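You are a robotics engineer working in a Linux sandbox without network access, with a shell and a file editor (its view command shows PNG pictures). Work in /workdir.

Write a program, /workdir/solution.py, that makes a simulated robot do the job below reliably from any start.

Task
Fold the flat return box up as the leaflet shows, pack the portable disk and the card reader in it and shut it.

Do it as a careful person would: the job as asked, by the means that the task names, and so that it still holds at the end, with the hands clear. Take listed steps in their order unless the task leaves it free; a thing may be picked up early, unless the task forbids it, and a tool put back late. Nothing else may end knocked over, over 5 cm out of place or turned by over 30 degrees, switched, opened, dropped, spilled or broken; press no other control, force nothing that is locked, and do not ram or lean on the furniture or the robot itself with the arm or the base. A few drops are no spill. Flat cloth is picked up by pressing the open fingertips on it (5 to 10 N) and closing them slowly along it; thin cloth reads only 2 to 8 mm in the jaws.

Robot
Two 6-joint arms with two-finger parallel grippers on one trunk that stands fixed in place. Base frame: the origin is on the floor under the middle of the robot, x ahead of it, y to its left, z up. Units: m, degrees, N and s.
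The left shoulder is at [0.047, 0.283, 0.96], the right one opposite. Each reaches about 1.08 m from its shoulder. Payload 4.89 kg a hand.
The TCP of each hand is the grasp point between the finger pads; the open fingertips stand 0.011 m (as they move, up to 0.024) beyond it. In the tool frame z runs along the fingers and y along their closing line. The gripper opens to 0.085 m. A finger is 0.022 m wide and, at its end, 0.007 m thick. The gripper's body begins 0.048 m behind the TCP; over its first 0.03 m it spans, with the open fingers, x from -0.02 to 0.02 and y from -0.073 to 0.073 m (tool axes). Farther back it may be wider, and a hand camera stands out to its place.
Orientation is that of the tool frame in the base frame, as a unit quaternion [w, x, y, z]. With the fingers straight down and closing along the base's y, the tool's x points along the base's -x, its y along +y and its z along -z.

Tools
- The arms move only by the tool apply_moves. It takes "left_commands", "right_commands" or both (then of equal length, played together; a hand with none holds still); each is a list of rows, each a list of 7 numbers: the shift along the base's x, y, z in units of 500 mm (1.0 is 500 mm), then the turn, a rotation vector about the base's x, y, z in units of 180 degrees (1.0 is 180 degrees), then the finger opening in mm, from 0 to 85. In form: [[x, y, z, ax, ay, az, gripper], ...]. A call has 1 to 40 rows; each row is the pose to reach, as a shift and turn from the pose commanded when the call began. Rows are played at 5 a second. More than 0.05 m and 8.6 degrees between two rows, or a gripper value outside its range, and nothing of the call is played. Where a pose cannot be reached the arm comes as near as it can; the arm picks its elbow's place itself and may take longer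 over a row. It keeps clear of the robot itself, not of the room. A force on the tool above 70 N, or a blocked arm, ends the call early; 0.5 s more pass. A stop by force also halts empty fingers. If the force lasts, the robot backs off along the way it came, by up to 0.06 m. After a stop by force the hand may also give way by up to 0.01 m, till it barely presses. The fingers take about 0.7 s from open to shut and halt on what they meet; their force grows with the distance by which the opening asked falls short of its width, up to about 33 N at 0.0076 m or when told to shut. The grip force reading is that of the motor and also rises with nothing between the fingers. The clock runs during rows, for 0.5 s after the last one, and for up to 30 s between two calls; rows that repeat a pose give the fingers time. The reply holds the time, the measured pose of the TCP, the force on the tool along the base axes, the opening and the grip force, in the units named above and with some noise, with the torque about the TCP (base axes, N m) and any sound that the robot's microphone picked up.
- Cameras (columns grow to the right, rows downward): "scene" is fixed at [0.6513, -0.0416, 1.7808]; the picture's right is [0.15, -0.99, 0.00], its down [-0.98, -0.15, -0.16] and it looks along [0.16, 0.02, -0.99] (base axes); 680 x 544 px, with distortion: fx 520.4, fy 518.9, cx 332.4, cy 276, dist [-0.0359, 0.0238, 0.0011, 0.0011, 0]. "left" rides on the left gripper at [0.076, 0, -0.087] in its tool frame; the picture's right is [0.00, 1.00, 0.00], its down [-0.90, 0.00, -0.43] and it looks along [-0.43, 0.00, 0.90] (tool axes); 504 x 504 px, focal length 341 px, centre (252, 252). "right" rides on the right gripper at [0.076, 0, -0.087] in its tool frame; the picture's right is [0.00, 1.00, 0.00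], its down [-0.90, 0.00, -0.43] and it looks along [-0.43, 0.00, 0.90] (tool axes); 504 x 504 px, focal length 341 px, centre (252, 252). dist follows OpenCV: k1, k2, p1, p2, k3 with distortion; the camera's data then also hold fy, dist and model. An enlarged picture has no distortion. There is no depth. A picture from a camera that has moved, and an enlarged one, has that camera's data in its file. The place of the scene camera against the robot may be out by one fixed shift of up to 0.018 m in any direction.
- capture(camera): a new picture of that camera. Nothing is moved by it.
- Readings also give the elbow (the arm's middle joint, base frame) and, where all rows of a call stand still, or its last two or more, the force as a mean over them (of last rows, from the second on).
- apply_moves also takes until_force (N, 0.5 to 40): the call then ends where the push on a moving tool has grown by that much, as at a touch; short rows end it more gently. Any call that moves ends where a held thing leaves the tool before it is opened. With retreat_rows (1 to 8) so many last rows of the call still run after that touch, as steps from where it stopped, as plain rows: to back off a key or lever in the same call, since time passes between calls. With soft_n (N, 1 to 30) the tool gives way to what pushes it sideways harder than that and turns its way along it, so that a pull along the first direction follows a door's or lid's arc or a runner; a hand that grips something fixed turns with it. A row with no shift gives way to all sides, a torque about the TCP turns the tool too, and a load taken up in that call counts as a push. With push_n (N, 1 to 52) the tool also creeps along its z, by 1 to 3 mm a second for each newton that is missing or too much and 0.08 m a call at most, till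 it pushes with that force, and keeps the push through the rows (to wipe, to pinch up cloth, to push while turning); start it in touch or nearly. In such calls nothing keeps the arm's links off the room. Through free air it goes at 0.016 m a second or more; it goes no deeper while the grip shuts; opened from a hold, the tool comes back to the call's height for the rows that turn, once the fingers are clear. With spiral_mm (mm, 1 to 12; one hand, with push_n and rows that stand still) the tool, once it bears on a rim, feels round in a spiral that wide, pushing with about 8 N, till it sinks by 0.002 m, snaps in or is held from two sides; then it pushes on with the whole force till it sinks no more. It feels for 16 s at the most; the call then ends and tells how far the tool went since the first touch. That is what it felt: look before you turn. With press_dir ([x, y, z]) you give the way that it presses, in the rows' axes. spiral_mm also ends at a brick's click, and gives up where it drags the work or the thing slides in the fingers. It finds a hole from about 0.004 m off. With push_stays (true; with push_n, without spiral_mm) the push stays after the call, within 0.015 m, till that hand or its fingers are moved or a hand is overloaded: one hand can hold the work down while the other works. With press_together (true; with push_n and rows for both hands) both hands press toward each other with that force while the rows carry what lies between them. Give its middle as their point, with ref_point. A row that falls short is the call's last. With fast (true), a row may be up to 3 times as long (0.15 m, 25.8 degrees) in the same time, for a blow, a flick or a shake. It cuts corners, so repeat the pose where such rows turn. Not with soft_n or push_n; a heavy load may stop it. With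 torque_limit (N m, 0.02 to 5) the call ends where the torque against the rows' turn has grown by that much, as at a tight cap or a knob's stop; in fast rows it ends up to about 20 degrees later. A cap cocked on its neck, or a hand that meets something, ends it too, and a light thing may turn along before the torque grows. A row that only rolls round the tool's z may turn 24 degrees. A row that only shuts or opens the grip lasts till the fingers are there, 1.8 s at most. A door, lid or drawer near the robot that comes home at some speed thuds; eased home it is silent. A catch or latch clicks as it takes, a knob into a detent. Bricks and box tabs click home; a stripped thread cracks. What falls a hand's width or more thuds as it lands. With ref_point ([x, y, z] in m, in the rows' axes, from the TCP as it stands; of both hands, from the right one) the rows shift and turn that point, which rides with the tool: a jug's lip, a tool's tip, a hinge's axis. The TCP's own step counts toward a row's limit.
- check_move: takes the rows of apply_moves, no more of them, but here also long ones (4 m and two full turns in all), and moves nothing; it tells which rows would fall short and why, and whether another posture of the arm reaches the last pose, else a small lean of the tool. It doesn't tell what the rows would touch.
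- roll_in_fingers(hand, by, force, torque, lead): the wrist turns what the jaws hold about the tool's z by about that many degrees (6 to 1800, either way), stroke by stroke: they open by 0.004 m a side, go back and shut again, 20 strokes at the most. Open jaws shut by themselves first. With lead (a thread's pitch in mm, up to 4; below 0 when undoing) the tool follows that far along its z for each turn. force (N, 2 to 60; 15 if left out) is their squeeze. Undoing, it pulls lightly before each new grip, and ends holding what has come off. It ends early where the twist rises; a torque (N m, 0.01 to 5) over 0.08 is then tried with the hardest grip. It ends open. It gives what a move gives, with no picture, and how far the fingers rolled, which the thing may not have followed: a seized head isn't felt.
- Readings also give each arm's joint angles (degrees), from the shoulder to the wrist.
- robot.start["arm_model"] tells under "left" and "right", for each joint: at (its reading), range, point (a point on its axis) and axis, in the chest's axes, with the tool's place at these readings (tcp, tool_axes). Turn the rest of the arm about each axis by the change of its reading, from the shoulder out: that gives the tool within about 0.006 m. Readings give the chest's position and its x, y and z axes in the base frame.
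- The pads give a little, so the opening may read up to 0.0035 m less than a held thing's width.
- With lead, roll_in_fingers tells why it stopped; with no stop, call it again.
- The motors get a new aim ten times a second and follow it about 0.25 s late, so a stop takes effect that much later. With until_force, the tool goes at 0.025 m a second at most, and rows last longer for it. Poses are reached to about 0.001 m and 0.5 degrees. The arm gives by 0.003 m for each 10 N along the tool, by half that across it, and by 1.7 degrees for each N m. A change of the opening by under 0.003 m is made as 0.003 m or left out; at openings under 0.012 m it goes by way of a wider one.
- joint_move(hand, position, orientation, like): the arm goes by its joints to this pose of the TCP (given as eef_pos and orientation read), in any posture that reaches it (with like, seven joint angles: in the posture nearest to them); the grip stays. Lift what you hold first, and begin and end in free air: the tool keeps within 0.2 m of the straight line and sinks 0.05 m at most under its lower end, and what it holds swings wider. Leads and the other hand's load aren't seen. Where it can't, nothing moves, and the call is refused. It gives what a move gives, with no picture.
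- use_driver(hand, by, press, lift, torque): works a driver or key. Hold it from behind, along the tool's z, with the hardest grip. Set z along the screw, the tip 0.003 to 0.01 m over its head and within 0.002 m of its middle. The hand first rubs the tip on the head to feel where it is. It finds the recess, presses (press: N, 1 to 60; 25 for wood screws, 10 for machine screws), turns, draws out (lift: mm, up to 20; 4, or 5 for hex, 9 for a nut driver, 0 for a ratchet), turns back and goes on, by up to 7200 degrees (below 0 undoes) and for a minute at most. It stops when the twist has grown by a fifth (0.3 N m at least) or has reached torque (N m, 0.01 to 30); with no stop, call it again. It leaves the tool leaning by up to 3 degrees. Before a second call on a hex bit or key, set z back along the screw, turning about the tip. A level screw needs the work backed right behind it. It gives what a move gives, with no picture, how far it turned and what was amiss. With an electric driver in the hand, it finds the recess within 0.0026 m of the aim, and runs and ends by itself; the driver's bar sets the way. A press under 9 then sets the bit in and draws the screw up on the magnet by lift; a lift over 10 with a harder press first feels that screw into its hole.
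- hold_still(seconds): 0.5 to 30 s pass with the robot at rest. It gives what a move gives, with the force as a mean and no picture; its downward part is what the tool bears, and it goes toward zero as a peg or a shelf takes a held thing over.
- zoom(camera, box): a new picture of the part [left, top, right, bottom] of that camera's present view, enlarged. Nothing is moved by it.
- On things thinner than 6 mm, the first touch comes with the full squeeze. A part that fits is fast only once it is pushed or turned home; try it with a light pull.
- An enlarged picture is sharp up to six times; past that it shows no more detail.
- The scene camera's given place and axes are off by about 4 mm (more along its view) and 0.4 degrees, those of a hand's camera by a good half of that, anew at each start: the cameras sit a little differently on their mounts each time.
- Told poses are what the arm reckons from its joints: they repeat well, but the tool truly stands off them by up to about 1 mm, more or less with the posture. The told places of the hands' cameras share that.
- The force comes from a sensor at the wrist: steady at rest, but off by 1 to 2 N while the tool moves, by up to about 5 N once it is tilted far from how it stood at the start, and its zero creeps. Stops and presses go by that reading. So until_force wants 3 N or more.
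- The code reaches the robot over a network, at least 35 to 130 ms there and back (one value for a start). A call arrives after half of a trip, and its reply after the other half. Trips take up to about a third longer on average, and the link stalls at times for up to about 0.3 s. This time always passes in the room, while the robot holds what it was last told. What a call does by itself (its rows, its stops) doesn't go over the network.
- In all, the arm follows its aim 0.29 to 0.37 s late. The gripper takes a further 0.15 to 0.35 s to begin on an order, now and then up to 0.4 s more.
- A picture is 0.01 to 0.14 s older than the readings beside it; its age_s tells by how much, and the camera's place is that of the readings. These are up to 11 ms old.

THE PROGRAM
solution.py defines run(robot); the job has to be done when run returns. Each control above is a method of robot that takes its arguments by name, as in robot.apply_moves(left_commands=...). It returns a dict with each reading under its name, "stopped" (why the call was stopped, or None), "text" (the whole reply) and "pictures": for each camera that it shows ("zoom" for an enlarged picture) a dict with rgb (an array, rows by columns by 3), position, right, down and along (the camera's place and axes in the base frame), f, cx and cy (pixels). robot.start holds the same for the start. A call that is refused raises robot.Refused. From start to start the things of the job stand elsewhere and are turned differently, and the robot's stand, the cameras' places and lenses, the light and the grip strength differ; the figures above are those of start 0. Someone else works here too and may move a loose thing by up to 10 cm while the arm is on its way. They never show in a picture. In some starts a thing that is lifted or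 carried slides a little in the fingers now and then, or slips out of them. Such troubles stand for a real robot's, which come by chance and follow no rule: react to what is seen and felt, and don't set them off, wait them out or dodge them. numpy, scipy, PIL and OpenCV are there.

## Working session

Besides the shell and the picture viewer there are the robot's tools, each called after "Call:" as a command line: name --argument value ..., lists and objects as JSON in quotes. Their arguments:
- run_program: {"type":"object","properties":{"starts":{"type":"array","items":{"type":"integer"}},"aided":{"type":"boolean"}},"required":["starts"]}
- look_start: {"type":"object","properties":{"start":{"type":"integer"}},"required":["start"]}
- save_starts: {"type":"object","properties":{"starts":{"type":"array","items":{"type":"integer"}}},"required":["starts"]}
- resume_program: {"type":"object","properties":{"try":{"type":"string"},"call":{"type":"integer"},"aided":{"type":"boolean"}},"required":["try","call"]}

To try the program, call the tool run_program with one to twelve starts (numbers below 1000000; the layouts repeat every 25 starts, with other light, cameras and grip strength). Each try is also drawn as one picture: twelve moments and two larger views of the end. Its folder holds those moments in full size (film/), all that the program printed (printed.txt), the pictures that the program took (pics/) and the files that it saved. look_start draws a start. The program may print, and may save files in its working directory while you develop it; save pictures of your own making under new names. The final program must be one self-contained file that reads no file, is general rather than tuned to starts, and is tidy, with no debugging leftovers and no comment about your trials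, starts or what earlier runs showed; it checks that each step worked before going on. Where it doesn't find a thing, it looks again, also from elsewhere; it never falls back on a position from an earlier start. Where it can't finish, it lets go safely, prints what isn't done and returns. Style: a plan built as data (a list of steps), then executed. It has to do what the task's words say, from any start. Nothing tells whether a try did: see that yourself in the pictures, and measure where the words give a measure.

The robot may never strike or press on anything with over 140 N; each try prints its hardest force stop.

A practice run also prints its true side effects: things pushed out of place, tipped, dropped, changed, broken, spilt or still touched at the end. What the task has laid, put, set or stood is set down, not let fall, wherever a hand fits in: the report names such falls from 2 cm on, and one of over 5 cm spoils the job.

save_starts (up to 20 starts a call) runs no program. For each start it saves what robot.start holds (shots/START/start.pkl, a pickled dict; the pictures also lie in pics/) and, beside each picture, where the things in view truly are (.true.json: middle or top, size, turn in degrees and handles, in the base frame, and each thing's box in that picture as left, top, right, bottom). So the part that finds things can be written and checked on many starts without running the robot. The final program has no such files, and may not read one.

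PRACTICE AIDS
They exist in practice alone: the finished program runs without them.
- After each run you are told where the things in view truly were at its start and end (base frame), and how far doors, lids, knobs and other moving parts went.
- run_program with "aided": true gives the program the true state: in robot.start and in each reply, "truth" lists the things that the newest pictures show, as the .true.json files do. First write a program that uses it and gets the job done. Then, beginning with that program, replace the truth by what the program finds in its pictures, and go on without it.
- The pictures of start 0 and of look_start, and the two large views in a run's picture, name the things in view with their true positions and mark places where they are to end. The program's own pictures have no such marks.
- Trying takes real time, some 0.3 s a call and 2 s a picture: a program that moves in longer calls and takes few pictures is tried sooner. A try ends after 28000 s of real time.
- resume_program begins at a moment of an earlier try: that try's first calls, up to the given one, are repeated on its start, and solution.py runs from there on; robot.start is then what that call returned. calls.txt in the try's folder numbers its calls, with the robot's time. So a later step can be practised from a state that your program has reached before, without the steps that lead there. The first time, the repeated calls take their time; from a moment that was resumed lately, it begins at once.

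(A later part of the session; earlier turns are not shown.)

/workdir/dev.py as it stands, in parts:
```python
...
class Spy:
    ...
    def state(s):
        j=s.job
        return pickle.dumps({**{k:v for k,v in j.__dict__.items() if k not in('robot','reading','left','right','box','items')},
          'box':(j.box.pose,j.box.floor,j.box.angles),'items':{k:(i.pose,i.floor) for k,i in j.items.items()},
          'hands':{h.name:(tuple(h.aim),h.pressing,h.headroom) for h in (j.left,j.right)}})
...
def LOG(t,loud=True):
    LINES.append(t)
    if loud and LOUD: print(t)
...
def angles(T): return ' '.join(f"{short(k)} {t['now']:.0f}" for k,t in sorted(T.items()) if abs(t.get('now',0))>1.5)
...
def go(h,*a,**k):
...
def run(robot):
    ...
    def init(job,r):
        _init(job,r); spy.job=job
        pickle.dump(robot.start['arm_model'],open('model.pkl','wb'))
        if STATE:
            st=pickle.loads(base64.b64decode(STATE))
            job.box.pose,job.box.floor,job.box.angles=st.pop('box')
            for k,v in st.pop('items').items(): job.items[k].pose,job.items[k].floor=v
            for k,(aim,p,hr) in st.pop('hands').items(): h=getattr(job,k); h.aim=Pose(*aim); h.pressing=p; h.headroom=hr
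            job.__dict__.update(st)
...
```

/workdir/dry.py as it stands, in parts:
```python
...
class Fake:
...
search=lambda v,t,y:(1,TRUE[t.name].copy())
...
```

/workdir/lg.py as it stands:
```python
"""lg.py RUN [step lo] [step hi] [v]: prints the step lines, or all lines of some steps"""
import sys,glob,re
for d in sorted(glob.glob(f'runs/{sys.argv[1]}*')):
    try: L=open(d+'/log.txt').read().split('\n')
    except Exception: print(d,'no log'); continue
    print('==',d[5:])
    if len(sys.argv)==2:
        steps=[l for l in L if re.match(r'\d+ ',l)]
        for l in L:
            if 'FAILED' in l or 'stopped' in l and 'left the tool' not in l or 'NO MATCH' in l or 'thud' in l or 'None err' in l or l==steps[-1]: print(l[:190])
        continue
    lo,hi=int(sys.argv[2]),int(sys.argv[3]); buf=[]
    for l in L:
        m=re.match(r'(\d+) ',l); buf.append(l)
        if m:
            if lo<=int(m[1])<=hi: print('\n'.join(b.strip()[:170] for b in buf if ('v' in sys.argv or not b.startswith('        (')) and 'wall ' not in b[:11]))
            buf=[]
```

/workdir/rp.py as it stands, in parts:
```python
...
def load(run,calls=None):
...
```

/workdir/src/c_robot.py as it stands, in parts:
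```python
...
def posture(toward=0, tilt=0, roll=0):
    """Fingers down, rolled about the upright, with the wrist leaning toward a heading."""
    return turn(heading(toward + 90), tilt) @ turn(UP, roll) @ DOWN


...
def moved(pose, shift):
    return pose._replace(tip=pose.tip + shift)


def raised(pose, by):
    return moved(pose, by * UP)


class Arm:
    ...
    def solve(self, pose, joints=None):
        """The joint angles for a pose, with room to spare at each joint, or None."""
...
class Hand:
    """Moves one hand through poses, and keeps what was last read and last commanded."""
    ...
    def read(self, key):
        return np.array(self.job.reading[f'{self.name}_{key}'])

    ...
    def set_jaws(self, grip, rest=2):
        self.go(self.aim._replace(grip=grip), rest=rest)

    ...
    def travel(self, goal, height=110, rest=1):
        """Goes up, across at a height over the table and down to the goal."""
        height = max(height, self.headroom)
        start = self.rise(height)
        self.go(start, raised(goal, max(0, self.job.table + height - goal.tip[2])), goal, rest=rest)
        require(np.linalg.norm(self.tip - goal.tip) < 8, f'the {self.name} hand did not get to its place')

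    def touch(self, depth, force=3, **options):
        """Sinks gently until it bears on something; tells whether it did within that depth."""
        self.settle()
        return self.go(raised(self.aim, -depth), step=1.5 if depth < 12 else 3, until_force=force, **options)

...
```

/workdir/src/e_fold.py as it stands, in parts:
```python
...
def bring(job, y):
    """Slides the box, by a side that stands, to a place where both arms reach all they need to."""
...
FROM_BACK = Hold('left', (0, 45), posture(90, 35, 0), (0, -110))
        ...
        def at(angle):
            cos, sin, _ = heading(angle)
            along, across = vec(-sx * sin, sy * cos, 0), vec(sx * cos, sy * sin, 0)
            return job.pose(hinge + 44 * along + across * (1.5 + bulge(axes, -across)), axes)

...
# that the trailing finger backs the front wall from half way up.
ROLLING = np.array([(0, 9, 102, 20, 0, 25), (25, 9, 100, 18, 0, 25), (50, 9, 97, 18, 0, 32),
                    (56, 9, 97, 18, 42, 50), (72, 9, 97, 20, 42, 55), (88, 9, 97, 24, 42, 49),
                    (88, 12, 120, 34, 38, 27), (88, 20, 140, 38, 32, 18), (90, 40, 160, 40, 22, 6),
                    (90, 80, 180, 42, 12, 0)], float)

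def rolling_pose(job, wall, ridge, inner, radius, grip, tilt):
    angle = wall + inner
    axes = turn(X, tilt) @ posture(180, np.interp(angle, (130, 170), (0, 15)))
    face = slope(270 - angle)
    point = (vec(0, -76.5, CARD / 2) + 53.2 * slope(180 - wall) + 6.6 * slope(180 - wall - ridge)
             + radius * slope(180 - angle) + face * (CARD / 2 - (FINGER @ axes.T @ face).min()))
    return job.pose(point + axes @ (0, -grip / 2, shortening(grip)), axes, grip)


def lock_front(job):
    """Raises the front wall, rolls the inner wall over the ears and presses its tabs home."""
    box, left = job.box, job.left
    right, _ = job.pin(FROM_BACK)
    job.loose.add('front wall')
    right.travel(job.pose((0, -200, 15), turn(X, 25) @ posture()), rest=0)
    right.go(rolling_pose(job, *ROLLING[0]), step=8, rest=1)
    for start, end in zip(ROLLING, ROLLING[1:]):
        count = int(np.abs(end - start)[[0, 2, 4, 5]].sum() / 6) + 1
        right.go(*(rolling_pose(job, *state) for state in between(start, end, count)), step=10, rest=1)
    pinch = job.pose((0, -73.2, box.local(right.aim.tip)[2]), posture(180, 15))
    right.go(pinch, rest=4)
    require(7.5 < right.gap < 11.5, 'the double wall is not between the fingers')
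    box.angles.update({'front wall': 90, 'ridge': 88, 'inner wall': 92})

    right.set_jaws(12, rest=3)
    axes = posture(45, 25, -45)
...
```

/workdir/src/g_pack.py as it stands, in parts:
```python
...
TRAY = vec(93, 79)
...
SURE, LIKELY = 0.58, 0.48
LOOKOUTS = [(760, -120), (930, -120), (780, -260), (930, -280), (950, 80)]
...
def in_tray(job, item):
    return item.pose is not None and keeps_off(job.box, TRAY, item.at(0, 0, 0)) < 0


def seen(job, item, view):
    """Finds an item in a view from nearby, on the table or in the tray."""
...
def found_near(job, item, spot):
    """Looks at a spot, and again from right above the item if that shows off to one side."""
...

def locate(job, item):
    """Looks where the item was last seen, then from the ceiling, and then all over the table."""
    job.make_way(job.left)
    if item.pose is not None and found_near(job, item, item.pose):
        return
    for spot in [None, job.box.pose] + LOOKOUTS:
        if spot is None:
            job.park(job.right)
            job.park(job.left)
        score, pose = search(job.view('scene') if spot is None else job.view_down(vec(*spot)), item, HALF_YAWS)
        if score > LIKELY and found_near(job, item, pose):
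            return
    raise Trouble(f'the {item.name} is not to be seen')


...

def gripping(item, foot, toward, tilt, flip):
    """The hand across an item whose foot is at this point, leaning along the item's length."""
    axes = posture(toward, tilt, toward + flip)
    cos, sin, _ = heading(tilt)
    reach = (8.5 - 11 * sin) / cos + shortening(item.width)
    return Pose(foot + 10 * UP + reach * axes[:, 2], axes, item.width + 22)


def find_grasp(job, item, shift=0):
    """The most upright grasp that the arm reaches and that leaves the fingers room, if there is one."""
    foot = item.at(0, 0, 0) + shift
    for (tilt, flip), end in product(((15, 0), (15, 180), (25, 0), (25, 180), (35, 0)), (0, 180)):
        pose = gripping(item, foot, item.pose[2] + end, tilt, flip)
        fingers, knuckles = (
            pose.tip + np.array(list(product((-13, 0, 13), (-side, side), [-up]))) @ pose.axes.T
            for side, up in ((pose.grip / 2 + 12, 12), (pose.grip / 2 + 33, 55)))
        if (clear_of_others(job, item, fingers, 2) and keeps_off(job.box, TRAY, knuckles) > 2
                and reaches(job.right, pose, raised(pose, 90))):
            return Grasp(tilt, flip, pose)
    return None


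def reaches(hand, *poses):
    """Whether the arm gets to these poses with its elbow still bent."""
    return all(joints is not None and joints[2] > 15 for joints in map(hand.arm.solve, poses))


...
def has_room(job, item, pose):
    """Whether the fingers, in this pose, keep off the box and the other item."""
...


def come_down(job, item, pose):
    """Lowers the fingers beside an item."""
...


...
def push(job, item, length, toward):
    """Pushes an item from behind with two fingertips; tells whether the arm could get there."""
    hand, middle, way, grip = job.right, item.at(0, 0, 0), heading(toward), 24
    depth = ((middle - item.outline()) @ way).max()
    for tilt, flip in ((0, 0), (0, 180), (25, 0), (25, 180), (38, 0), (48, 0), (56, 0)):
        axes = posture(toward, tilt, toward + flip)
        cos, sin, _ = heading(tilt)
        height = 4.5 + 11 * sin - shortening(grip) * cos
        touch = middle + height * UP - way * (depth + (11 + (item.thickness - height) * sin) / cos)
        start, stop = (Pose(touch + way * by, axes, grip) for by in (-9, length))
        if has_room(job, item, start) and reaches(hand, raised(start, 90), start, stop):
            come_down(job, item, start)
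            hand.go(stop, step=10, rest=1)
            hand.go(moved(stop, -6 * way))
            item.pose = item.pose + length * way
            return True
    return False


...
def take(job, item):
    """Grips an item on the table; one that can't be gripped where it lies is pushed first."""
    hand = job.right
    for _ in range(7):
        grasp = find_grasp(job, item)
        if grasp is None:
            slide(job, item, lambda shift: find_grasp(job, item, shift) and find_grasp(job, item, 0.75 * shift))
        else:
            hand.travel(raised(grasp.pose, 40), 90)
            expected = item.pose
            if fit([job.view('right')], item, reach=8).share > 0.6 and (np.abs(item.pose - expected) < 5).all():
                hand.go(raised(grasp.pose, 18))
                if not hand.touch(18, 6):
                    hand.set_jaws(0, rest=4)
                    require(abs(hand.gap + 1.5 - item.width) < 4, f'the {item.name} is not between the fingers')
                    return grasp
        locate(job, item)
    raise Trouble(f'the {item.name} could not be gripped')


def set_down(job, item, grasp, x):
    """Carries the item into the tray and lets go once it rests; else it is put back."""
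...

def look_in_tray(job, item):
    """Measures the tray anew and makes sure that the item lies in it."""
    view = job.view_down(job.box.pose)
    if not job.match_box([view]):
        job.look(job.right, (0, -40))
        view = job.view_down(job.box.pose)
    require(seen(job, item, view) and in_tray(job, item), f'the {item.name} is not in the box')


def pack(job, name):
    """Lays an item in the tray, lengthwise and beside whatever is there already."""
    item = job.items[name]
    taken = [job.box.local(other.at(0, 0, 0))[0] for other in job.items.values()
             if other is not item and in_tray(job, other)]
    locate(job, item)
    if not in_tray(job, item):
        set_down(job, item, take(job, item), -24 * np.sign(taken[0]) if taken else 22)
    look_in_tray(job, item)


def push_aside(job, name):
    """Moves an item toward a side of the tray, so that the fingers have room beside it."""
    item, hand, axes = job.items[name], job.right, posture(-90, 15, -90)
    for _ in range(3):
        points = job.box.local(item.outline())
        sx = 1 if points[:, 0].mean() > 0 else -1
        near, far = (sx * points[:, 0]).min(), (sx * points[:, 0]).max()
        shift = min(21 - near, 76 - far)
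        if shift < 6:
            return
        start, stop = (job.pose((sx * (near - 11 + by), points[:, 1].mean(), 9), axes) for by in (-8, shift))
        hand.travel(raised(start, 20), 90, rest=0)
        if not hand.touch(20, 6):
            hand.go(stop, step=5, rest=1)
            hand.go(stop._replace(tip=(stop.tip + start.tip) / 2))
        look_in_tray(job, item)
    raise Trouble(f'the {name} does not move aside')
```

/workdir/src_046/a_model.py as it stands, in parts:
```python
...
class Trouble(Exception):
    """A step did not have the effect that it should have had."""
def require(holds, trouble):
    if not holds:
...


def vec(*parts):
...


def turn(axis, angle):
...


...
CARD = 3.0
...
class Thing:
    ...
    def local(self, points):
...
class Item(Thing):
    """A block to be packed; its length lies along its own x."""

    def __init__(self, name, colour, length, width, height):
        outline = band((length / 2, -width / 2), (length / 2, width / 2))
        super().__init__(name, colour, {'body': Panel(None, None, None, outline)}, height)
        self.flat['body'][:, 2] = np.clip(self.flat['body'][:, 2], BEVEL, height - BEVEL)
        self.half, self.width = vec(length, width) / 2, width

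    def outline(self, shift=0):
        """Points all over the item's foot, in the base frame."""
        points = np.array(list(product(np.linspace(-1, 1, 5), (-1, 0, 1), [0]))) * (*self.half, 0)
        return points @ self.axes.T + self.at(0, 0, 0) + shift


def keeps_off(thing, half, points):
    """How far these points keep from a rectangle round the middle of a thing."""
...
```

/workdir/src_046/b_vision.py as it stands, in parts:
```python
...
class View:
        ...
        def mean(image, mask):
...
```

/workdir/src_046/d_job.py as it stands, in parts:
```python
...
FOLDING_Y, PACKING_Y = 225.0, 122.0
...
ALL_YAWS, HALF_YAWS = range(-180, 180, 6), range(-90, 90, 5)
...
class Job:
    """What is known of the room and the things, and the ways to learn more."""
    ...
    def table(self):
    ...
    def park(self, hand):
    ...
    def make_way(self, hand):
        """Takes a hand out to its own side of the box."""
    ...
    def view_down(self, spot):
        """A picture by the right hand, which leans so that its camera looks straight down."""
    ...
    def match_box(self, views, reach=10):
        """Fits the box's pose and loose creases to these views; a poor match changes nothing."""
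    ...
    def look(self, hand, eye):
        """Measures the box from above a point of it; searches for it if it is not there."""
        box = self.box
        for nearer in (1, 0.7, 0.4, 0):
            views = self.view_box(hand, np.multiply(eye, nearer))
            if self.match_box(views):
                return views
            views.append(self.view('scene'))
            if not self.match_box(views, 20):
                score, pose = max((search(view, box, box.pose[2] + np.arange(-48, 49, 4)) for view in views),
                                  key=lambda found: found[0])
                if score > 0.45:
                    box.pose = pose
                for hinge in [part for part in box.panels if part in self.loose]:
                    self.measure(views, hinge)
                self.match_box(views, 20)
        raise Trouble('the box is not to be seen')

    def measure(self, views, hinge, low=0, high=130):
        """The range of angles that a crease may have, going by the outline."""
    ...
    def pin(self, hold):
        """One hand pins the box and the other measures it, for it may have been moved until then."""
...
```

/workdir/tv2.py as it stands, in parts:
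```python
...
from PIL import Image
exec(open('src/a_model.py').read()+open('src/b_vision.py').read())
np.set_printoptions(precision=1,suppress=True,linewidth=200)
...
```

```bash
cd /workdir && python3 lg.py 049_start46 15 15 v | head -48; python3 lg.py 044_start16 16 16 v | tail -12; cat rp.py
```

```text
== 049_start46
(212) travel l [-62.1 300.1 229.1] F [ 0.7 -0.4  0.7] gap 0.0
(213) ease_off r [-2.3 14.2 33.8] F [ 0.4  0.2 -1.2] gap 0.0
(214) travel r [ -22.8 -282.6  150.6] F [-0.6  0.1 -1.2] gap 0.0
[215] seen portable disk [ 751.9 -110.3   17.5] err [-0.1 -0.3  0.5]
(216) travel r [   7.9 -233.8   41.3] F [ 0.9 -0.5  0.2] gap 74.8
(218) take r [   8.4 -233.5   19.4] F [ 0.8 -0.2 -0.2] gap 74.8
(219) touch r [   7.9 -233.8    1.2] F [ 0.9 -0.6  0.1] gap 74.8
(220) set_jaws r [   7.9 -233.8    1.2] F [ 1.  -0.3  0. ] gap 51.9
[221] stopped: stopped in row 13 (right hand): the held thing left the tool; the commanded pose is now the measured one
(222) set_jaws r [ 16.4 -85.5  72.9] F [ 0.7 -0.5 -0.6] gap 0.0
15 pack the portable disk FAILED [222] Trouble('the right hand was stopped in row 13 (right hand): the held thing left the tool; the comm') line [1388, 1358, 1543]
(223) travel l [-183.3  376.4  230.7] F [ 0.6 -1.   1.2] gap 0.0
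(224) travel r [-181.7 -383.2  230.1] F [ 0.4  0.  -1. ] gap 0.0
(225) travel l [  0.   59.9 230.3] F [ 0.1 -0.5  0.7] gap 0.0
[226] match l bw 26 f 61 lw 88 lid 0 rw 88 [742.2 123.3  -0.1] err [-0.2 -2.1  0.3] | bw 27 fw 90 iw 94 lbe 88 llw 88 ls 90 lf 65 rbe 88 rlw 87 rs 89 wt 86
(227) travel l [-63.  300.2 229.7] F [ 0.8 -0.5  0.6] gap 0.0
(228) travel r [ -23.8 -283.3  150.2] F [-0.5  0.2 -1. ] gap 0.0
[229] seen portable disk [758.5  -4.  -31.5] err [-0.5  0.   0.5]
(230) travel r [ -18.2 -175.7  150.2] F [ 0.   0.2 -1. ] gap 0.0
[231] seen portable disk [758.7  -4.2 -31.5] err [-0.3 -0.2  0.5]
(232) travel r [  27.4 -183.6   32.9] F [-1.5  1.1 -1.3] gap 0.0
(233) touch r [  27.3 -183.7   11. ] F [-1.2  1.1 -1.6] gap 0.0
(234) swivel r [  47.2 -151.    11.8] F [-1.6 -0.9  0.6] gap 0.0
(235) swivel r [  27.3 -182.6   10.8] F [-1.2  0.7 -1.5] gap 0.0
(236) travel r [ -17.8 -177.   150.2] F [-0.3 -0.1 -1.6] gap 0.0
[237] seen portable disk [763.7  12.2 -16.9] err [0.7 0.2 0.1]
(238) travel r [  46.1 -162.7   33.5] F [-0.7  0.7 -1.8] gap 0.0
(239) touch r [  45.9 -162.5   11. ] F [-1.8  1.2 -1.4] gap 0.0
(240) swivel r [  56.2 -127.5   11.1] F [-1.3 -0.7 -0.4] gap 0.0
(241) swivel r [  45.7 -162.6   10.6] F [-0.8  0.8 -1.5] gap 0.0
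(242) travel r [ -13.1 -160.9  150.4] F [-0.8 -0.1 -1.5] gap 0.0
[243] seen portable disk None err
(244) travel r [-181.6 -383.2  230. ] F [ 0.  -0.2 -1. ] gap 0.0
(245) travel l [-182.7  376.6  230. ] F [ 1.1 -0.3  0.5] gap 0.0
(247) travel r [ -15.1 -144.9  150. ] F [-0.3  0.2 -1. ] gap 0.0
[248] seen portable disk None err
(249) travel r [-33.5 -49.1 150.5] F [-0.4  0.5 -1.2] gap 0.0
(251) travel r [ -11.5 -153.5  149.7] F [-0.7 -0.3 -1. ] gap 0.0
[252] seen portable disk None err
(253) travel r [ -16.4 -292.7  149.8] F [-0.8 -0.3 -1.1] gap 0.0
(255) travel r [ -14.7 -144.4  150. ] F [-0.2  0.4 -1. ] gap 0.0
[256] seen portable disk [763.9  26.8  -1.1] err [-0.1 -0.2 -0.1]
(257) travel r [  59.3 -140.2   33. ] F [-1.2  0.7 -1.5] gap 0.0
(258) touch r [  59.7 -140.2   11.4] F [-1.3  0.9 -1.7] gap 0.0
(259) swivel r [  60.1 -103.    11.8] F [-0.9 -0.8 -0.6] gap 0.0
(260) swivel r [  59.3 -140.6   11.6] F [-1.7  0.9 -1.6] gap 0.0
(261) travel r [ -12.7 -145.3  149.4] F [-0.8 -0.2 -1.7] gap 0.0
(277) slide r [ 263.5 -446.2    9.1] F [2.1 2.6 3.1] gap 54.5
(278) slide r [ 268.7 -443.1    8.2] F [0.3 0.8 0.3] gap 54.5
(279) travel r [ 191.8 -514.9  150. ] F [0.4 0.9 0.6] gap 0.0
[280] seen card reader [ 998.  -342.8  -61.1] err [-0.   0.2 -0.1]
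(281) travel r [ 228.1 -469.    44.2] F [-0.7  0.3  0.6] gap 66.1
(283) take r [ 228.5 -469.1   22.9] F [-0.7  0.3  0.7] gap 66.1
(284) touch r [ 228.5 -469.1    4.7] F [-0.8  0.3  0.8] gap 66.1
(285) set_jaws r [ 228.6 -469.     5. ] F [-0.8  0.5  0.8] gap 44.1
[286] stopped: stopped in row 15 (right hand): the held thing left the tool; the commanded pose is now the measured one
(287) travel r [ 227.7 -468.7   25. ] F [-0.4  0.1  0.5] gap 0.0
(288) touch r [ 227.4 -468.8    4.6] F [-0.7  0.   1.6] gap 0.0 touch
16 pack the card reader FAILED [288] Trouble('the right hand was stopped in row 15 (right hand): the held thing left the tool; the comm') line [1300, 1271, 1454]
"""replay helpers: load(run) -> list of (call, camera, view, truth, job)"""
import pickle,json,types,sys,glob,time
exec(''.join(open(f).read() for f in sorted(glob.glob('src/*.py'))))
from PIL import Image
np.set_printoptions(precision=1,suppress=True,linewidth=200)
_d=open('dev.py').read(); exec(_d[_d.index('PIV='):_d.index('class Spy')]); exec(_d[_d.index('def truepose'):_d.index('def report')])
START=pickle.load(open('shots/0/start.pkl','rb'))
def load(run,calls=None):
    d=glob.glob(f'runs/{run}')[0]
    for n,c,p,t,s in pickle.load(open(d+'/pics.pkl','rb')):
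        if calls and n not in calls: continue
        job=Job(types.SimpleNamespace(start=START)); st=pickle.loads(s)
        job.box.pose,job.box.floor,job.box.angles=st.pop('box')
        for k,v in st.pop('items').items(): job.items[k].pose,job.items[k].floor=v
        st.pop('hands'); job.__dict__.update(st)
        p={**p,'rgb':cv2.imdecode(p['rgb'],1)}
        v=View(c,p,job.mounts); v.rgb=p['rgb']
        yield n,c,v,t,job
def draw(v,things=(),mask=None):
    im=v.rgb.copy()
    if mask is not None: im[mask]=im[mask]//2+(127,0,127)
    for th in things:
        for part,c in th.plates().items():
            cv2.polylines(im,[np.int32(cv2.convexHull(np.float32(v.project(c)))*16)],True,(0,255,0),1,cv2.LINE_AA,4)
    return im
def show(ims,n=3,H=420):
    ims=[cv2.resize(i,(i.shape[1]*H//i.shape[0],H),interpolation=cv2.INTER_AREA) for i in ims]; w=max(i.shape[1] for i in ims)
    W=np.zeros((H*((len(ims)+n-1)//n),w*min(n,len(ims)),3),np.uint8)
    for k,i in enumerate(ims): W[k//n*H:k//n*H+H,k%n*w:k%n*w+i.shape[1]]=i
    Image.fromarray(W).save('v/m.png')
```

View /workdir/runs/049_start46/film.png

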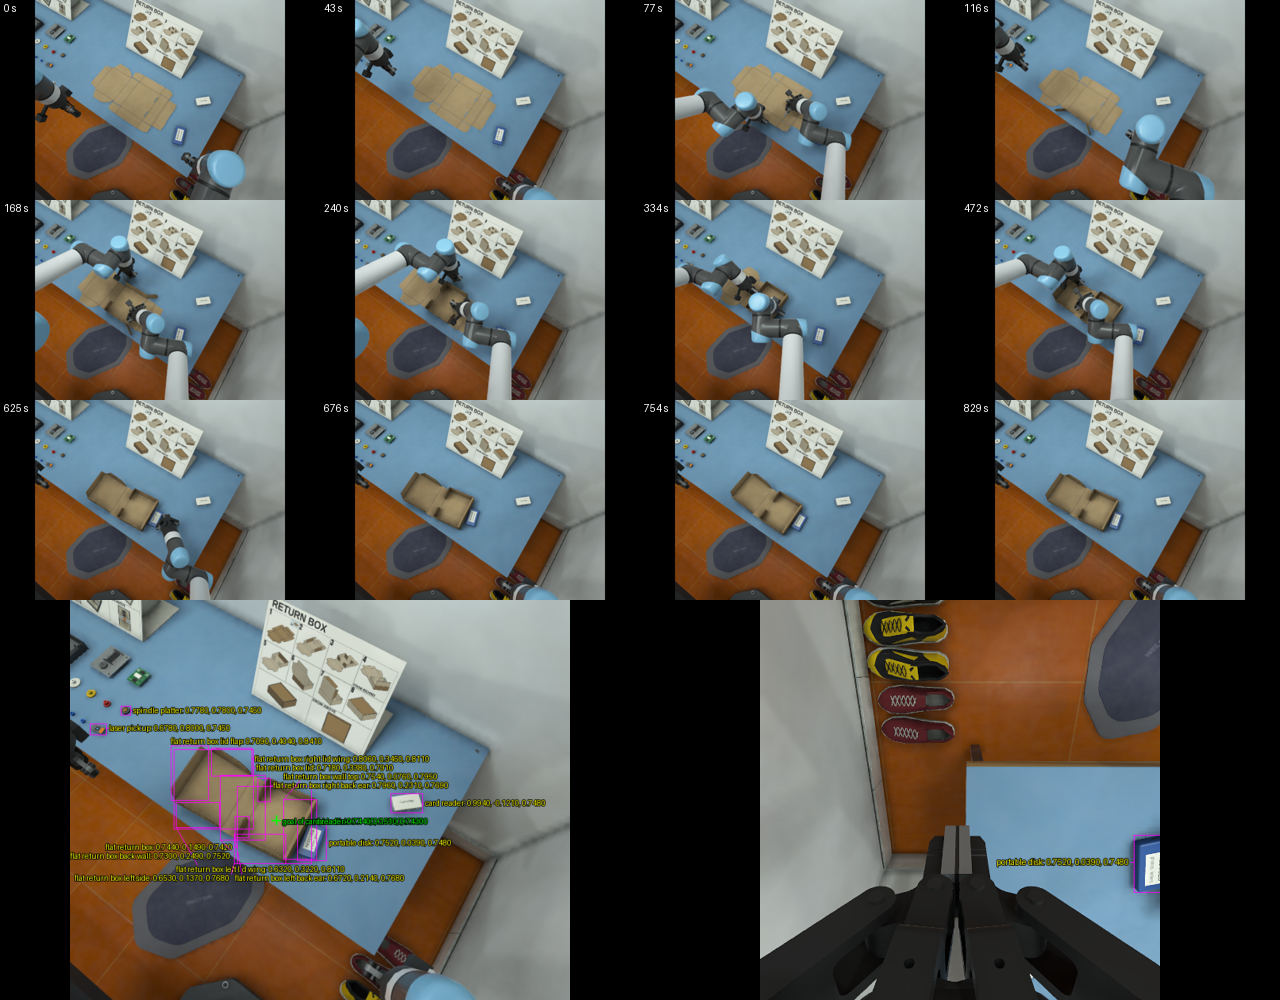

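```bash
cd /workdir && for s in 4 25; do python3 lg.py 049_start$s 9 9 | cut -c1-175 | head -40; done; grep -n "MATCH\|FAILED\|Could" runs/049_start4/log.txt runs/049_start4/printed.txt | cut -c1-220 | head -20
```

```text
== 049_start4
[121] match r iw 45 ls 86 rs 85 [772.3 227.   -0.1] err [ 0.5 -0.1  0.1] | lbe 88 lfe 88 ls 86 rbe 88 rfe 88 rs 85
9 lock the front wall FAILED [134] Trouble('the double wall is not between the fingers') line [1025, 22]
[140] match l fw 0 iw 45 ls 86 rs 85 [772.8 227.1  -0.5] err [ 0.2  1.4 -0.1] | fw 48 iw 74 lbe 88 lfe 88 ls 86 rbe 88 rfe 88 rs 85
[144] NO MATCH r fw 0 iw 45 ls 86 rs 85 [772.8 227.1  -0.5] err [0.  1.5 0. ] | fw 48 iw 74 lbe 88 lfe 88 ls 86 rbe 88 rfe 88 rs 85
[145] NO MATCH r fw 0 iw 45 ls 86 rs 85 [772.8 227.1  -0.5] err [0.  1.5 0. ] | fw 48 iw 74 lbe 88 lfe 88 ls 86 rbe 88 rfe 88 rs 85
front wall 44..50
inner wall 74..122
left side 86..128
right side 84..88
[145] match r fw 46 iw 78 ls 86 rs 85 [773.1 226.7  -0.5] err [0.3 1.1 0. ] | fw 48 iw 74 lbe 88 lfe 88 ls 86 rbe 88 rfe 88 rs 85
[147] NO MATCH r fw 46 iw 78 ls 86 rs 85 [773.1 226.7  -0.5] err [0.  0.9 0. ] | fw 48 iw 74 lbe 88 lfe 88 ls 86 rbe 88 rfe 88 rs 85
[148] match r fw 46 iw 80 ls 86 rs 85 [773.8 226.7  -0.5] err [0.7 1.  0.1] | fw 48 iw 74 lbe 88 lfe 88 ls 86 rbe 88 rfe 88 rs 85
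[150] NO MATCH r fw 46 iw 80 ls 86 rs 85 [773.8 226.7  -0.5] err [0.7 1.  0.1] | fw 48 iw 74 lbe 88 lfe 88 ls 86 rbe 88 rfe 88 rs 85
[151] match r fw 47 iw 82 ls 86 rs 86 [774.1 226.   -0.5] err [1.  0.2 0.1] | fw 48 iw 74 lbe 88 lfe 88 ls 86 rbe 88 rfe 88 rs 85
[153] NO MATCH r fw 47 iw 82 ls 86 rs 86 [774.1 226.   -0.5] err [0.9 0.2 0.2] | fw 48 iw 74 lbe 88 lfe 88 ls 86 rbe 88 rfe 88 rs 85
[154] match r fw 47 iw 84 ls 86 rs 86 [774.3 225.9  -0.5] err [1.1 0.2 0.1] | fw 48 iw 74 lbe 88 lfe 88 ls 86 rbe 88 rfe 88 rs 85
9 lock the front wall FAILED [154] Trouble('the box is not to be seen') line [1016, 741, 716]
[159] match l fw 48 iw 75 ls 86 rs 85 [773.4 227.2  -0.6] err [0.2 1.5 0. ] | fw 48 iw 74 lbe 88 lfe 88 ls 86 rbe 88 rfe 88 rs 85
[163] NO MATCH r fw 48 iw 75 ls 86 rs 85 [773.4 227.2  -0.6] err [-0.2  1.5 -0. ] | fw 48 iw 74 lbe 88 lfe 88 ls 86 rbe 88 rfe 88 rs 85
[164] match r fw 46 iw 77 ls 86 rs 85 [773.9 226.7  -0.6] err [ 0.3  0.9 -0. ] | fw 48 iw 74 lbe 88 lfe 88 ls 86 rbe 88 rfe 88 rs 85
[166] NO MATCH r fw 46 iw 77 ls 86 rs 85 [773.9 226.7  -0.6] err [ 0.3  0.9 -0. ] | fw 48 iw 74 lbe 88 lfe 88 ls 86 rbe 88 rfe 88 rs 85
[167] match r fw 46 iw 80 ls 85 rs 85 [774.5 226.7  -0.6] err [0.7 0.9 0.1] | fw 48 iw 74 lbe 88 lfe 88 ls 86 rbe 88 rfe 88 rs 85
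[169] NO MATCH r fw 46 iw 80 ls 85 rs 85 [774.5 226.7  -0.6] err [0.7 0.9 0.1] | fw 48 iw 74 lbe 88 lfe 88 ls 86 rbe 88 rfe 88 rs 85
[170] match r fw 47 iw 83 ls 85 rs 86 [774.8 225.9  -0.5] err [1.  0.1 0.1] | fw 48 iw 74 lbe 88 lfe 88 ls 86 rbe 88 rfe 88 rs 85
[172] NO MATCH r fw 47 iw 83 ls 85 rs 86 [774.8 225.9  -0.5] err [1.  0.1 0.1] | fw 48 iw 74 lbe 88 lfe 88 ls 86 rbe 88 rfe 88 rs 85
[173] match r fw 47 iw 83 ls 87 rs 86 [774.7 225.7  -0.6] err [ 0.9 -0.1  0. ] | fw 48 iw 74 lbe 88 lfe 88 ls 86 rbe 88 rfe 88 rs 85
9 lock the front wall FAILED [173] Trouble('the box is not to be seen') line [1016, 741, 716]
== 049_start42
[120] match r iw 45 ls 86 rs 85 [772.5 227.    0.1] err [ 0.7 -0.1 -0. ] | lbe 88 lfe 88 ls 86 rbe 88 rfe 87 rs 85
[129] stopped: stopped in row 8 (right hand): the held thing left the tool; the commanded pose is now the measured one
[131] stopped: stopped in row 8 (right hand): the held thing left the tool; the commanded pose is now the measured one
[135] stopped: stopped in row 1 (right hand): the held thing left the tool; the commanded pose is now the measured one
[144] heard click, click
9 k the front wall [147] 366s room -7 err [ 0.7 -0.1 -0. ] | lbe 88 lfe 88 ls 86 rbe 88 rfe 87 rs 85
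== 049_start44
[124] match r iw 46 ls 86 rs 86 [746.6 224.8  -0.2] err [0.8 0.5 0.1] | lbe 88 lfe 88 ls 86 rbe 88 rfe 88 rs 85 wt 8
[141] stopped: stopped in row 6 (right hand): the held thing left the tool; the commanded pose is now the measured one
[144] heard click, click
9 k the front wall [147] 367s room -7 err [0.8 0.5 0.1] | lbe 88 lfe 88 ls 86 rbe 88 rfe 88 rs 85 wt 8
== 049_start25
[117] match r iw 46 ls 74 rs 85 [769.4 225.4  -0.4] err [-0.4  0.3  0.2] | lbe 88 lfe 88 ls 86 rbe 88 rfe 87 rs 85
9 lock the front wall FAILED [130] Trouble('the double wall is not between the fingers') line [1025, 22]
[135] match l fw 26 iw 46 ls 74 rs 85 [771.1 226.7  -0.7] err [0.4 1.2 0. ] | fw 28 iw 93 lbe 88 lfe 88 ls 86 rbe 88 rfe 87 rs 84 wt 5
[139] match r fw 29 iw 58 ls 74 rs 84 [770.  226.   -0.6] err [-0.7  0.5  0.1] | fw 28 iw 93 lbe 88 lfe 88 ls 86 rbe 88 rfe 87 rs 84
9 lock the front wall FAILED [152] Trouble('the double wall is not between the fingers') line [1025, 22]
[157] match l fw 24 iw 58 ls 74 rs 85 [771.7 227.   -1. ] err [ 0.1  1.5 -0. ] | fw 21 iw 93 lbe 88 lfe 88 ls 86 rbe 88 rfe 87 rs 84 wt 5
[161] match r fw 24 iw 65 ls 74 rs 84 [770.9 226.2  -0.7] err [-0.9  0.4  0.2] | fw 21 iw 93 lbe 88 lfe 88 ls 86 rbe 88 rfe 87 rs 84
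9 lock the front wall FAILED [174] Trouble('the double wall is not between the fingers') line [1025, 22]
runs/049_start4/log.txt:35:   [39] NO MATCH l ls 95 [825.2 153.3  41.2] err [ 0.8 -0.1 -0.1] | lbe -38 lfe -38 ls 85
runs/049_start4/log.txt:151:9 lock the front wall FAILED [134] Trouble('the double wall is not between the fingers') line [1025, 22]
runs/049_start4/log.txt:161:   [144] NO MATCH r fw 0 iw 45 ls 86 rs 85 [772.8 227.1  -0.5] err [0.  1.5 0. ] | fw 48 iw 74 lbe 88 lfe 88 ls 86 rbe 88 rfe 88 rs 85
runs/049_start4/log.txt:162:   [145] NO MATCH r fw 0 iw 45 ls 86 rs 85 [772.8 227.1  -0.5] err [0.  1.5 0. ] | fw 48 iw 74 lbe 88 lfe 88 ls 86 rbe 88 rfe 88 rs 85
runs/049_start4/log.txt:169:   [147] NO MATCH r fw 46 iw 78 ls 86 rs 85 [773.1 226.7  -0.5] err [0.  0.9 0. ] | fw 48 iw 74 lbe 88 lfe 88 ls 86 rbe 88 rfe 88 rs 85
runs/049_start4/log.txt:172:   [150] NO MATCH r fw 46 iw 80 ls 86 rs 85 [773.8 226.7  -0.5] err [0.7 1.  0.1] | fw 48 iw 74 lbe 88 lfe 88 ls 86 rbe 88 rfe 88 rs 85
runs/049_start4/log.txt:175:   [153] NO MATCH r fw 47 iw 82 ls 86 rs 86 [774.1 226.   -0.5] err [0.9 0.2 0.2] | fw 48 iw 74 lbe 88 lfe 88 ls 86 rbe 88 rfe 88 rs 85
runs/049_start4/log.txt:177:9 lock the front wall FAILED [154] Trouble('the box is not to be seen') line [1016, 741, 716]
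runs/049_start4/log.txt:186:   [163] NO MATCH r fw 48 iw 75 ls 86 rs 85 [773.4 227.2  -0.6] err [-0.2  1.5 -0. ] | fw 48 iw 74 lbe 88 lfe 88 ls 86 rbe 88 rfe 88 rs 85
runs/049_start4/log.txt:189:   [166] NO MATCH r fw 46 iw 77 ls 86 rs 85 [773.9 226.7  -0.6] err [ 0.3  0.9 -0. ] | fw 48 iw 74 lbe 88 lfe 88 ls 86 rbe 88 rfe 88 rs 85
runs/049_start4/log.txt:192:   [169] NO MATCH r fw 46 iw 80 ls 85 rs 85 [774.5 226.7  -0.6] err [0.7 0.9 0.1] | fw 48 iw 74 lbe 88 lfe 88 ls 86 rbe 88 rfe 88 rs 85
runs/049_start4/log.txt:195:   [172] NO MATCH r fw 47 iw 83 ls 85 rs 86 [774.8 225.9  -0.5] err [1.  0.1 0.1] | fw 48 iw 74 lbe 88 lfe 88 ls 86 rbe 88 rfe 88 rs 85
runs/049_start4/log.txt:197:9 lock the front wall FAILED [173] Trouble('the box is not to be seen') line [1016, 741, 716]
runs/049_start4/printed.txt:1:Could not lock the front wall: the double wall is not between the fingers.
runs/049_start4/printed.txt:3:Could not lock the front wall: the box is not to be seen.
runs/049_start4/printed.txt:4:Could not lock the front wall: the box is not to be seen.
```

```bash
cd /workdir && rm -rf src_053 && cp -r src src_053 && python3 - <<'EOF'
import re
def sub(f,a,b,n=1):
    s=open(f).read(); assert s.count(a)>=1,(f,a); open(f,'w').write(s.replace(a,b) if n==0 else s.replace(a,b,n))
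# look
sub('src/d_job.py','''            views.append(self.view('scene'))
            if not self.match_box(views, 20):
''','''            views.append(self.view('scene'))
            if self.match_box(views):
                return views
            if not self.match_box(views, 20):
''')
# lock
s=open('src/e_fold.py').read()
a=s.index('ROLLING = np.array'); b=s.index('def rolling_pose')
s=s[:a]+'''ROLLING = np.array([(0, 9, 102, 20, 0, 25), (25, 9, 100, 18, 0, 25), (50, 9, 97, 18, 0, 30),
                    (54, 9, 97, 18, 42, 30), (60, 9, 97, 19, 42, 52), (72, 9, 97, 20, 42, 55),
                    (88, 9, 97, 24, 42, 49), (88, 12, 120, 34, 38, 27), (88, 20, 140, 38, 32, 18),
                    (90, 40, 160, 40, 22, 6), (90, 80, 180, 42, 12, 0)], float)


'''+s[b:]
open('src/e_fold.py','w').write(s)
sub('src/e_fold.py','''    right, _ = job.pin(FROM_BACK)
    job.loose.add('front wall')
    right.travel(job.pose((0, -200, 15), turn(X, 25) @ posture()), rest=0)
    right.go(rolling_pose(job, *ROLLING[0]), step=8, rest=1)
    for start, end in zip(ROLLING, ROLLING[1:]):
''','''    right, views = job.pin(FROM_BACK)
    states = ROLLING.copy()
    if 'front wall' in job.loose:
        states[:, 0] = states[:, 0].clip(min(job.measure(views, 'front wall', 0, 96)[0], 50))
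    job.loose.add('front wall')
    box.angles.update({'front wall': 40, 'inner wall': 80})
    first = rolling_pose(job, *states[0])
    right.travel(moved(first, box.axes @ (0, -60, -9)), rest=0)
    right.go(first, step=8, rest=1)
    for start, end in zip(states, states[1:]):
''')
# items
sub('src/a_model.py','''    """A block to be packed; its length lies along its own x."""
''','''    """A block with its length along its own x; `place` is its foot in the box's frame, once packed."""
''')
sub('src/a_model.py','''        self.half, self.width = vec(length, width) / 2, width
''','''        self.half, self.width, self.place = vec(length, width) / 2, width, None
''')
f='src/g_pack.py'
s=open(f).read()
a=s.index('def locate'); b=s.index('def gripping')
s=s[:a]+'''def found(job, item):
    """Looks where the item was last seen, then from the ceiling, and then all over the table."""
    job.make_way(job.left)
    if item.pose is not None and found_near(job, item, item.pose):
        return True
    for spot in [None, job.box.pose] + LOOKOUTS:
        if spot is None:
            job.park(job.right)
            job.park(job.left)
        score, pose = search(job.view('scene') if spot is None else job.view_down(vec(*spot)), item, HALF_YAWS)
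        if score > LIKELY and found_near(job, item, pose):
            return True
    return False


def locate(job, item):
    require(found(job, item), f'the {item.name} is not to be seen')


def clear_of_others(job, item, points, gap):
    return all(keeps_off(other, other.half, points) > gap for other in job.items.values()
               if other is not item and other.pose is not None and other.place is None)


'''+s[b:]
a=s.index('def look_in_tray')
s=s[:a]+'''def look_in_tray(job, item):
    """Measures the tray anew, and the place of an item in it."""
    view = job.view_down(job.box.pose)
    if not job.match_box([view]):
        job.look(job.right, (0, -40))
        view = job.view_down(job.box.pose)
    item.place = None
    require(seen(job, item, view) and in_tray(job, item), f'the {item.name} is not in the box')
    item.place = job.box.local(item.outline())


def hemmed_in(job, item):
    """Whether an item lies outside the box but too near it to be gripped."""
    return (not in_tray(job, item) and keeps_off(job.box, TRAY, item.outline()) < 50
            and find_grasp(job, item) is None)


def draw_in(job, item):
    """Draws an item that lies against the front wall, or leans on it, to the middle of the tray."""
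    hand, (x, y, _) = job.right, item.place.mean(0)
    hand.travel(job.pose((x, -45, 80), posture(roll=-90), item.width + 16), 110)
    hand.touch(75, 6)
    hand.set_jaws(0, rest=4)
    if hand.holds:
        hand.go(moved(hand.aim, job.box.axes @ (0, 3 - y, 0)), step=6, rest=1)
    hand.set_jaws(item.width + 9, rest=4)
    hand.go(raised(hand.aim, 80), step=25)


def pack(job, name):
    """Lays an item in the tray, lengthwise and beside whatever is there already."""
    item = job.items[name]
    if not found(job, item) or hemmed_in(job, item):
        bring(job, PACKING_Y + 90)
        locate(job, item)
    if not in_tray(job, item):
        taken = [other.place[:, 0].mean() for other in job.items.values()
                 if other is not item and other.place is not None]
        set_down(job, item, take(job, item), -24 * np.sign(taken[0]) if taken else 22)
    if job.work_pose[1] != PACKING_Y:
        bring(job, PACKING_Y)
        job.make_way(job.left)
    for _ in range(3):
        look_in_tray(job, item)
        if item.place[:, 1].min() > -62:
            return
        draw_in(job, item)
    raise Trouble(f'the {name} leaves no room for the flap')


def push_aside(job, name):
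    """Moves an item toward a side of the tray, so that the fingers have room beside it."""
    item, hand, axes = job.items[name], job.right, posture(-90, 15, -90)
    job.make_way(job.left)
    for _ in range(3):
        if item.place is not None:
            x, y, _ = item.place.T
            sx = 1 if x.mean() > 0 else -1
            near, far = (sx * x).min(), (sx * x).max()
            shift = min(21 - near, 76 - far)
            if shift < 6:
                return
            start, stop = (job.pose((sx * (near - 11 + by), y.mean(), 9), axes) for by in (-8, shift))
            hand.travel(raised(start, 20), 90, rest=0)
            if not hand.touch(20, 6):
                hand.go(stop, step=5, rest=1)
                hand.go(stop._replace(tip=(stop.tip + start.tip) / 2))
        look_in_tray(job, item)
    raise Trouble(f'the {name} does not move aside')
'''
open(f,'w').write(s)
sub(f,'''        if has_room(job, item, start) and reaches(hand, raised(start, 90), start, stop):
            come_down(job, item, start)
            hand.go(stop, step=8, rest=1)
''','''        if (has_room(job, item, start) and has_room(job, item, moved(stop, item.width * outward))
                and reaches(hand, raised(start, 90), start, stop)):
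            come_down(job, item, start)
            hand.go(stop, step=8, rest=1)
''')
sub('dev.py',"'items':{k:(i.pose,i.floor) for k,i in j.items.items()},","'items':{k:(i.pose,i.floor) for k,i in j.items.items()},'places':{k:i.place for k,i in j.items.items()},")
sub('dev.py',"            for k,(aim,p,hr)","            for k,v in st.pop('places',{}).items(): job.items[k].place=v\n            for k,(aim,p,hr)")
sub('rp.py',"st.pop('hands');","st.pop('hands'); st.pop('places',0);")
EOF
cat > t3.py <<'EOF'
import sys; sys.argv=['x']
exec(open('dry.py').read())
d=pickle.load(open('shots/0/start.pkl','rb')); job=Job(Fake(d)); it=job.items['portable disk']
for x in (740,775,790):
  for y in (122,212,225):
    job.box.pose=vec(x,y,0)
    print(x,y,[ (lambda j:None if j is None else round(j[2]))(job.right.arm.solve(raised(gripping(it,job.box.at(22,3,3),-90,t,f),h))) for t,f in((15,0),(15,180),(25,0),(25,180),(35,0)) for h in (0,80)])
EOF
python3 t3.py; python3 t1.py | head -8; python3 dry.py 0 4 21
```

```text
740 122 [50, 48, 50, 48, 57, 56, 57, 56, 63, 62]
740 212 [27, 23, 27, 23, 40, 38, 40, 38, 48, 47]
740 225 [21, 16, 21, 15, 36, 34, 36, 34, 45, 44]
775 122 [39, 36, 39, 36, 48, 46, 48, 46, 54, 53]
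775 212 [None, None, None, None, 25, 22, 25, 22, 36, 35]
775 225 [None, None, None, None, 20, 15, 20, 15, 33, 32]
790 122 [34, 30, 34, 30, 43, 41, 43, 41, 50, 49]
790 212 [None, None, None, None, 16, 10, 15, 10, 30, 29]
790 225 [None, None, None, None, None, None, None, None, 26, 25]
[52.  9. 97. 18. 21. 30.] O [-117.   51.] L [-99.  61.] rho 63 gap 0.0
[54.  9. 97. 18. 42. 30.] O [-133.   41.] L [-96.  62.] rho 65 gap 21.0
[57.  9. 97. 18. 42. 41.] O [-125.   36.] L [-93.  63.] rho 55 gap 20.3
[60.  9. 97. 19. 42. 52.] O [-115.   31.] L [-89.  64.] rho 45 gap 17.2
[66.  9. 97. 20. 42. 54.] O [-107.   32.] L [-82.  65.] rho 40 gap 14.3
[72.  9. 97. 20. 42. 55.] O [-99.  31.] L [-75.  66.] rho 35 gap 10.7
[80.  9. 97. 22. 42. 52.] O [-90.  32.] L [-64.  65.] rho 32 gap 6.4
[88.  9. 97. 24. 42. 49.] O [-81.  31.] L [-53.  62.] rho 29 gap 1.9
start 0
start 4
start 21
      slide card reader [ 994. -121.  -47.] -> [ 972. -141.  -47.]
```

```bash
cd /workdir && sed -i 's/(122,212,225)/(180,192,200)/' t3.py && python3 t3.py && grep -h "^10 \|^2 " runs/049*/log.txt | head -3; grep -h "match l" runs/049*/log.txt | grep -o "\[7[0-9.]* *12[0-9.]*" | sort | uniq | awk '{print $1}' | cut -c2-4 | sort -u | tr '\n' ' '
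```

```text
740 180 [37, 34, 37, 34, 47, 45, 47, 45, 54, 53]
740 192 [34, 30, 34, 30, 44, 42, 44, 42, 52, 51]
740 200 [31, 27, 31, 27, 43, 41, 42, 41, 50, 49]
775 180 [21, 16, 21, 15, 35, 33, 35, 33, 44, 43]
775 192 [15, None, 15, None, 32, 29, 32, 29, 41, 40]
775 200 [8, None, 8, None, 30, 27, 30, 27, 39, 38]
790 180 [8, None, None, None, 29, 26, 29, 26, 39, 38]
790 192 [None, None, None, None, 25, 21, 25, 21, 36, 35]
790 200 [None, None, None, None, 22, 18, 21, 18, 34, 33]
2 box within reach [45] 114s room 88 err [ 0.7  1.  -0. ] | lbe -39 lfe -39 ls 85
2 box within reach [46] 114s room 81 err [ 0.2 -0.  -0.3] | lbe -39 lfe -39 ls 86
10 lid within reach [152] 377s room 75 err [ 1.1 -0.8 -0. ] | fw 90 iw 92 lbe 88 lfe 90 ls 90 rbe 88 rfe 90 rs 89 wt 87
739 740 741 742 743 744 764 765 766 767 768 769 
```

```bash
cd /workdir && python3 - <<'EOF'
def sub(f,a,b,n=1):
    s=open(f).read(); assert s.count(a)>=1,(f,a); open(f,'w').write(s.replace(a,b) if n==0 else s.replace(a,b,n))
f='src/g_pack.py'
sub(f,'''def find_grasp(job, item, shift=0):
''','''def laying(job, item, x, tilt, flip):
    """The hand holding an item lengthwise on the floor of the tray."""
    return gripping(item, job.box.at(x, 3, CARD), job.box.pose[2] - 90, tilt, flip)._replace(grip=0)


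def find_grasp(job, item, shift=0):
''')
sub(f,"and reaches(job.right, pose, raised(pose, 90))):","and reaches(job.right, pose, raised(pose, 90), laying(job, item, 22, tilt, flip))):")
sub(f,'''    hand = job.right
    foot = job.box.at(x, 3, CARD)
    goal = gripping(item, foot, job.box.pose[2] - 90, grasp.tilt, grasp.flip)._replace(grip=0)
''','''    hand, goal = job.right, laying(job, item, x, grasp.tilt, grasp.flip)
''')
EOF
cat > x1.py <<'EOF'
DROPS=[]; FLUB=[]
_rows=Hand.rows
def rows(h,stops,step):
    r=_rows(h,stops,step); f=sys._getframe(3).f_code.co_name
    if f=='set_down' and step==25 and len(stops)==2 and DROPS:
        y=DROPS.pop(0)
        if y is not None:
            j=h.job; fine=_rows(h,stops,3); ys=[j.box.local(p.tip)[1] for p in fine]; k=next(i for i,v in enumerate(ys) if v>y)
            p=fine[k]; r=[q for q in r if j.box.local(q.tip)[1]<y]+[p]*2+[p._replace(grip=85)]*5+[raised(p,40)._replace(grip=85)]*2
            LOG(f'   DROP at {j.box.local(p.tip)}')
    return r
Hand.rows=rows
_rp=rolling_pose
def rolling_pose(job,wall,ridge,inner,*a):
    if FLUB and (wall>=FLUB[0] and inner>=FLUB[1]):
        FLUB.clear(); job.right.go(raised(job.right.aim,60)); raise Trouble('flub')
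    return _rp(job,wall,ridge,inner,*a)
VAR={4:{},0:{'DROPS':[-50,None,-90],'FLUB':[61,0]},21:{},19:{'DROPS':[-90,None,-45]},22:{'DROPS':[-35,-20],'FLUB':[89,141]},17:{'DROPS':[-110,None,-62]},14:{'DROPS':[-64,-15]},2:{'DROPS':[-15,-110]}}
EOF
python3 dry.py 0 4 9 16 17 18 19 21 22 23 && python3 build.py loud=0 stop=0 extra=x1.py
```

```text
start 0
start 4
start 9
      slide card reader [813. -44. -60.] -> [828. -70. -60.]
start 16
      slide card reader [1024. -329.  -61.] -> [ 998. -344.  -61.]
start 17
      slide card reader [ 961. -164.   97.] -> [ 931. -168.   97.]
start 18
      slide portable disk [1008.  -60.  -59.] -> [ 897. -127.  -59.]
start 19
      slide portable disk [752. -58.  84.] -> [749. -88.  84.]
      slide card reader [960. -58. -71.] -> [875. -87. -71.]
start 21
      slide card reader [ 994. -121.  -47.] -> [ 972. -141.  -47.]
start 22
      slide card reader [816. -12. 162.] -> [801. -60. 162.]
start 23
      slide card reader [1009. -125.  -66.] -> [ 909. -170.  -66.]
```

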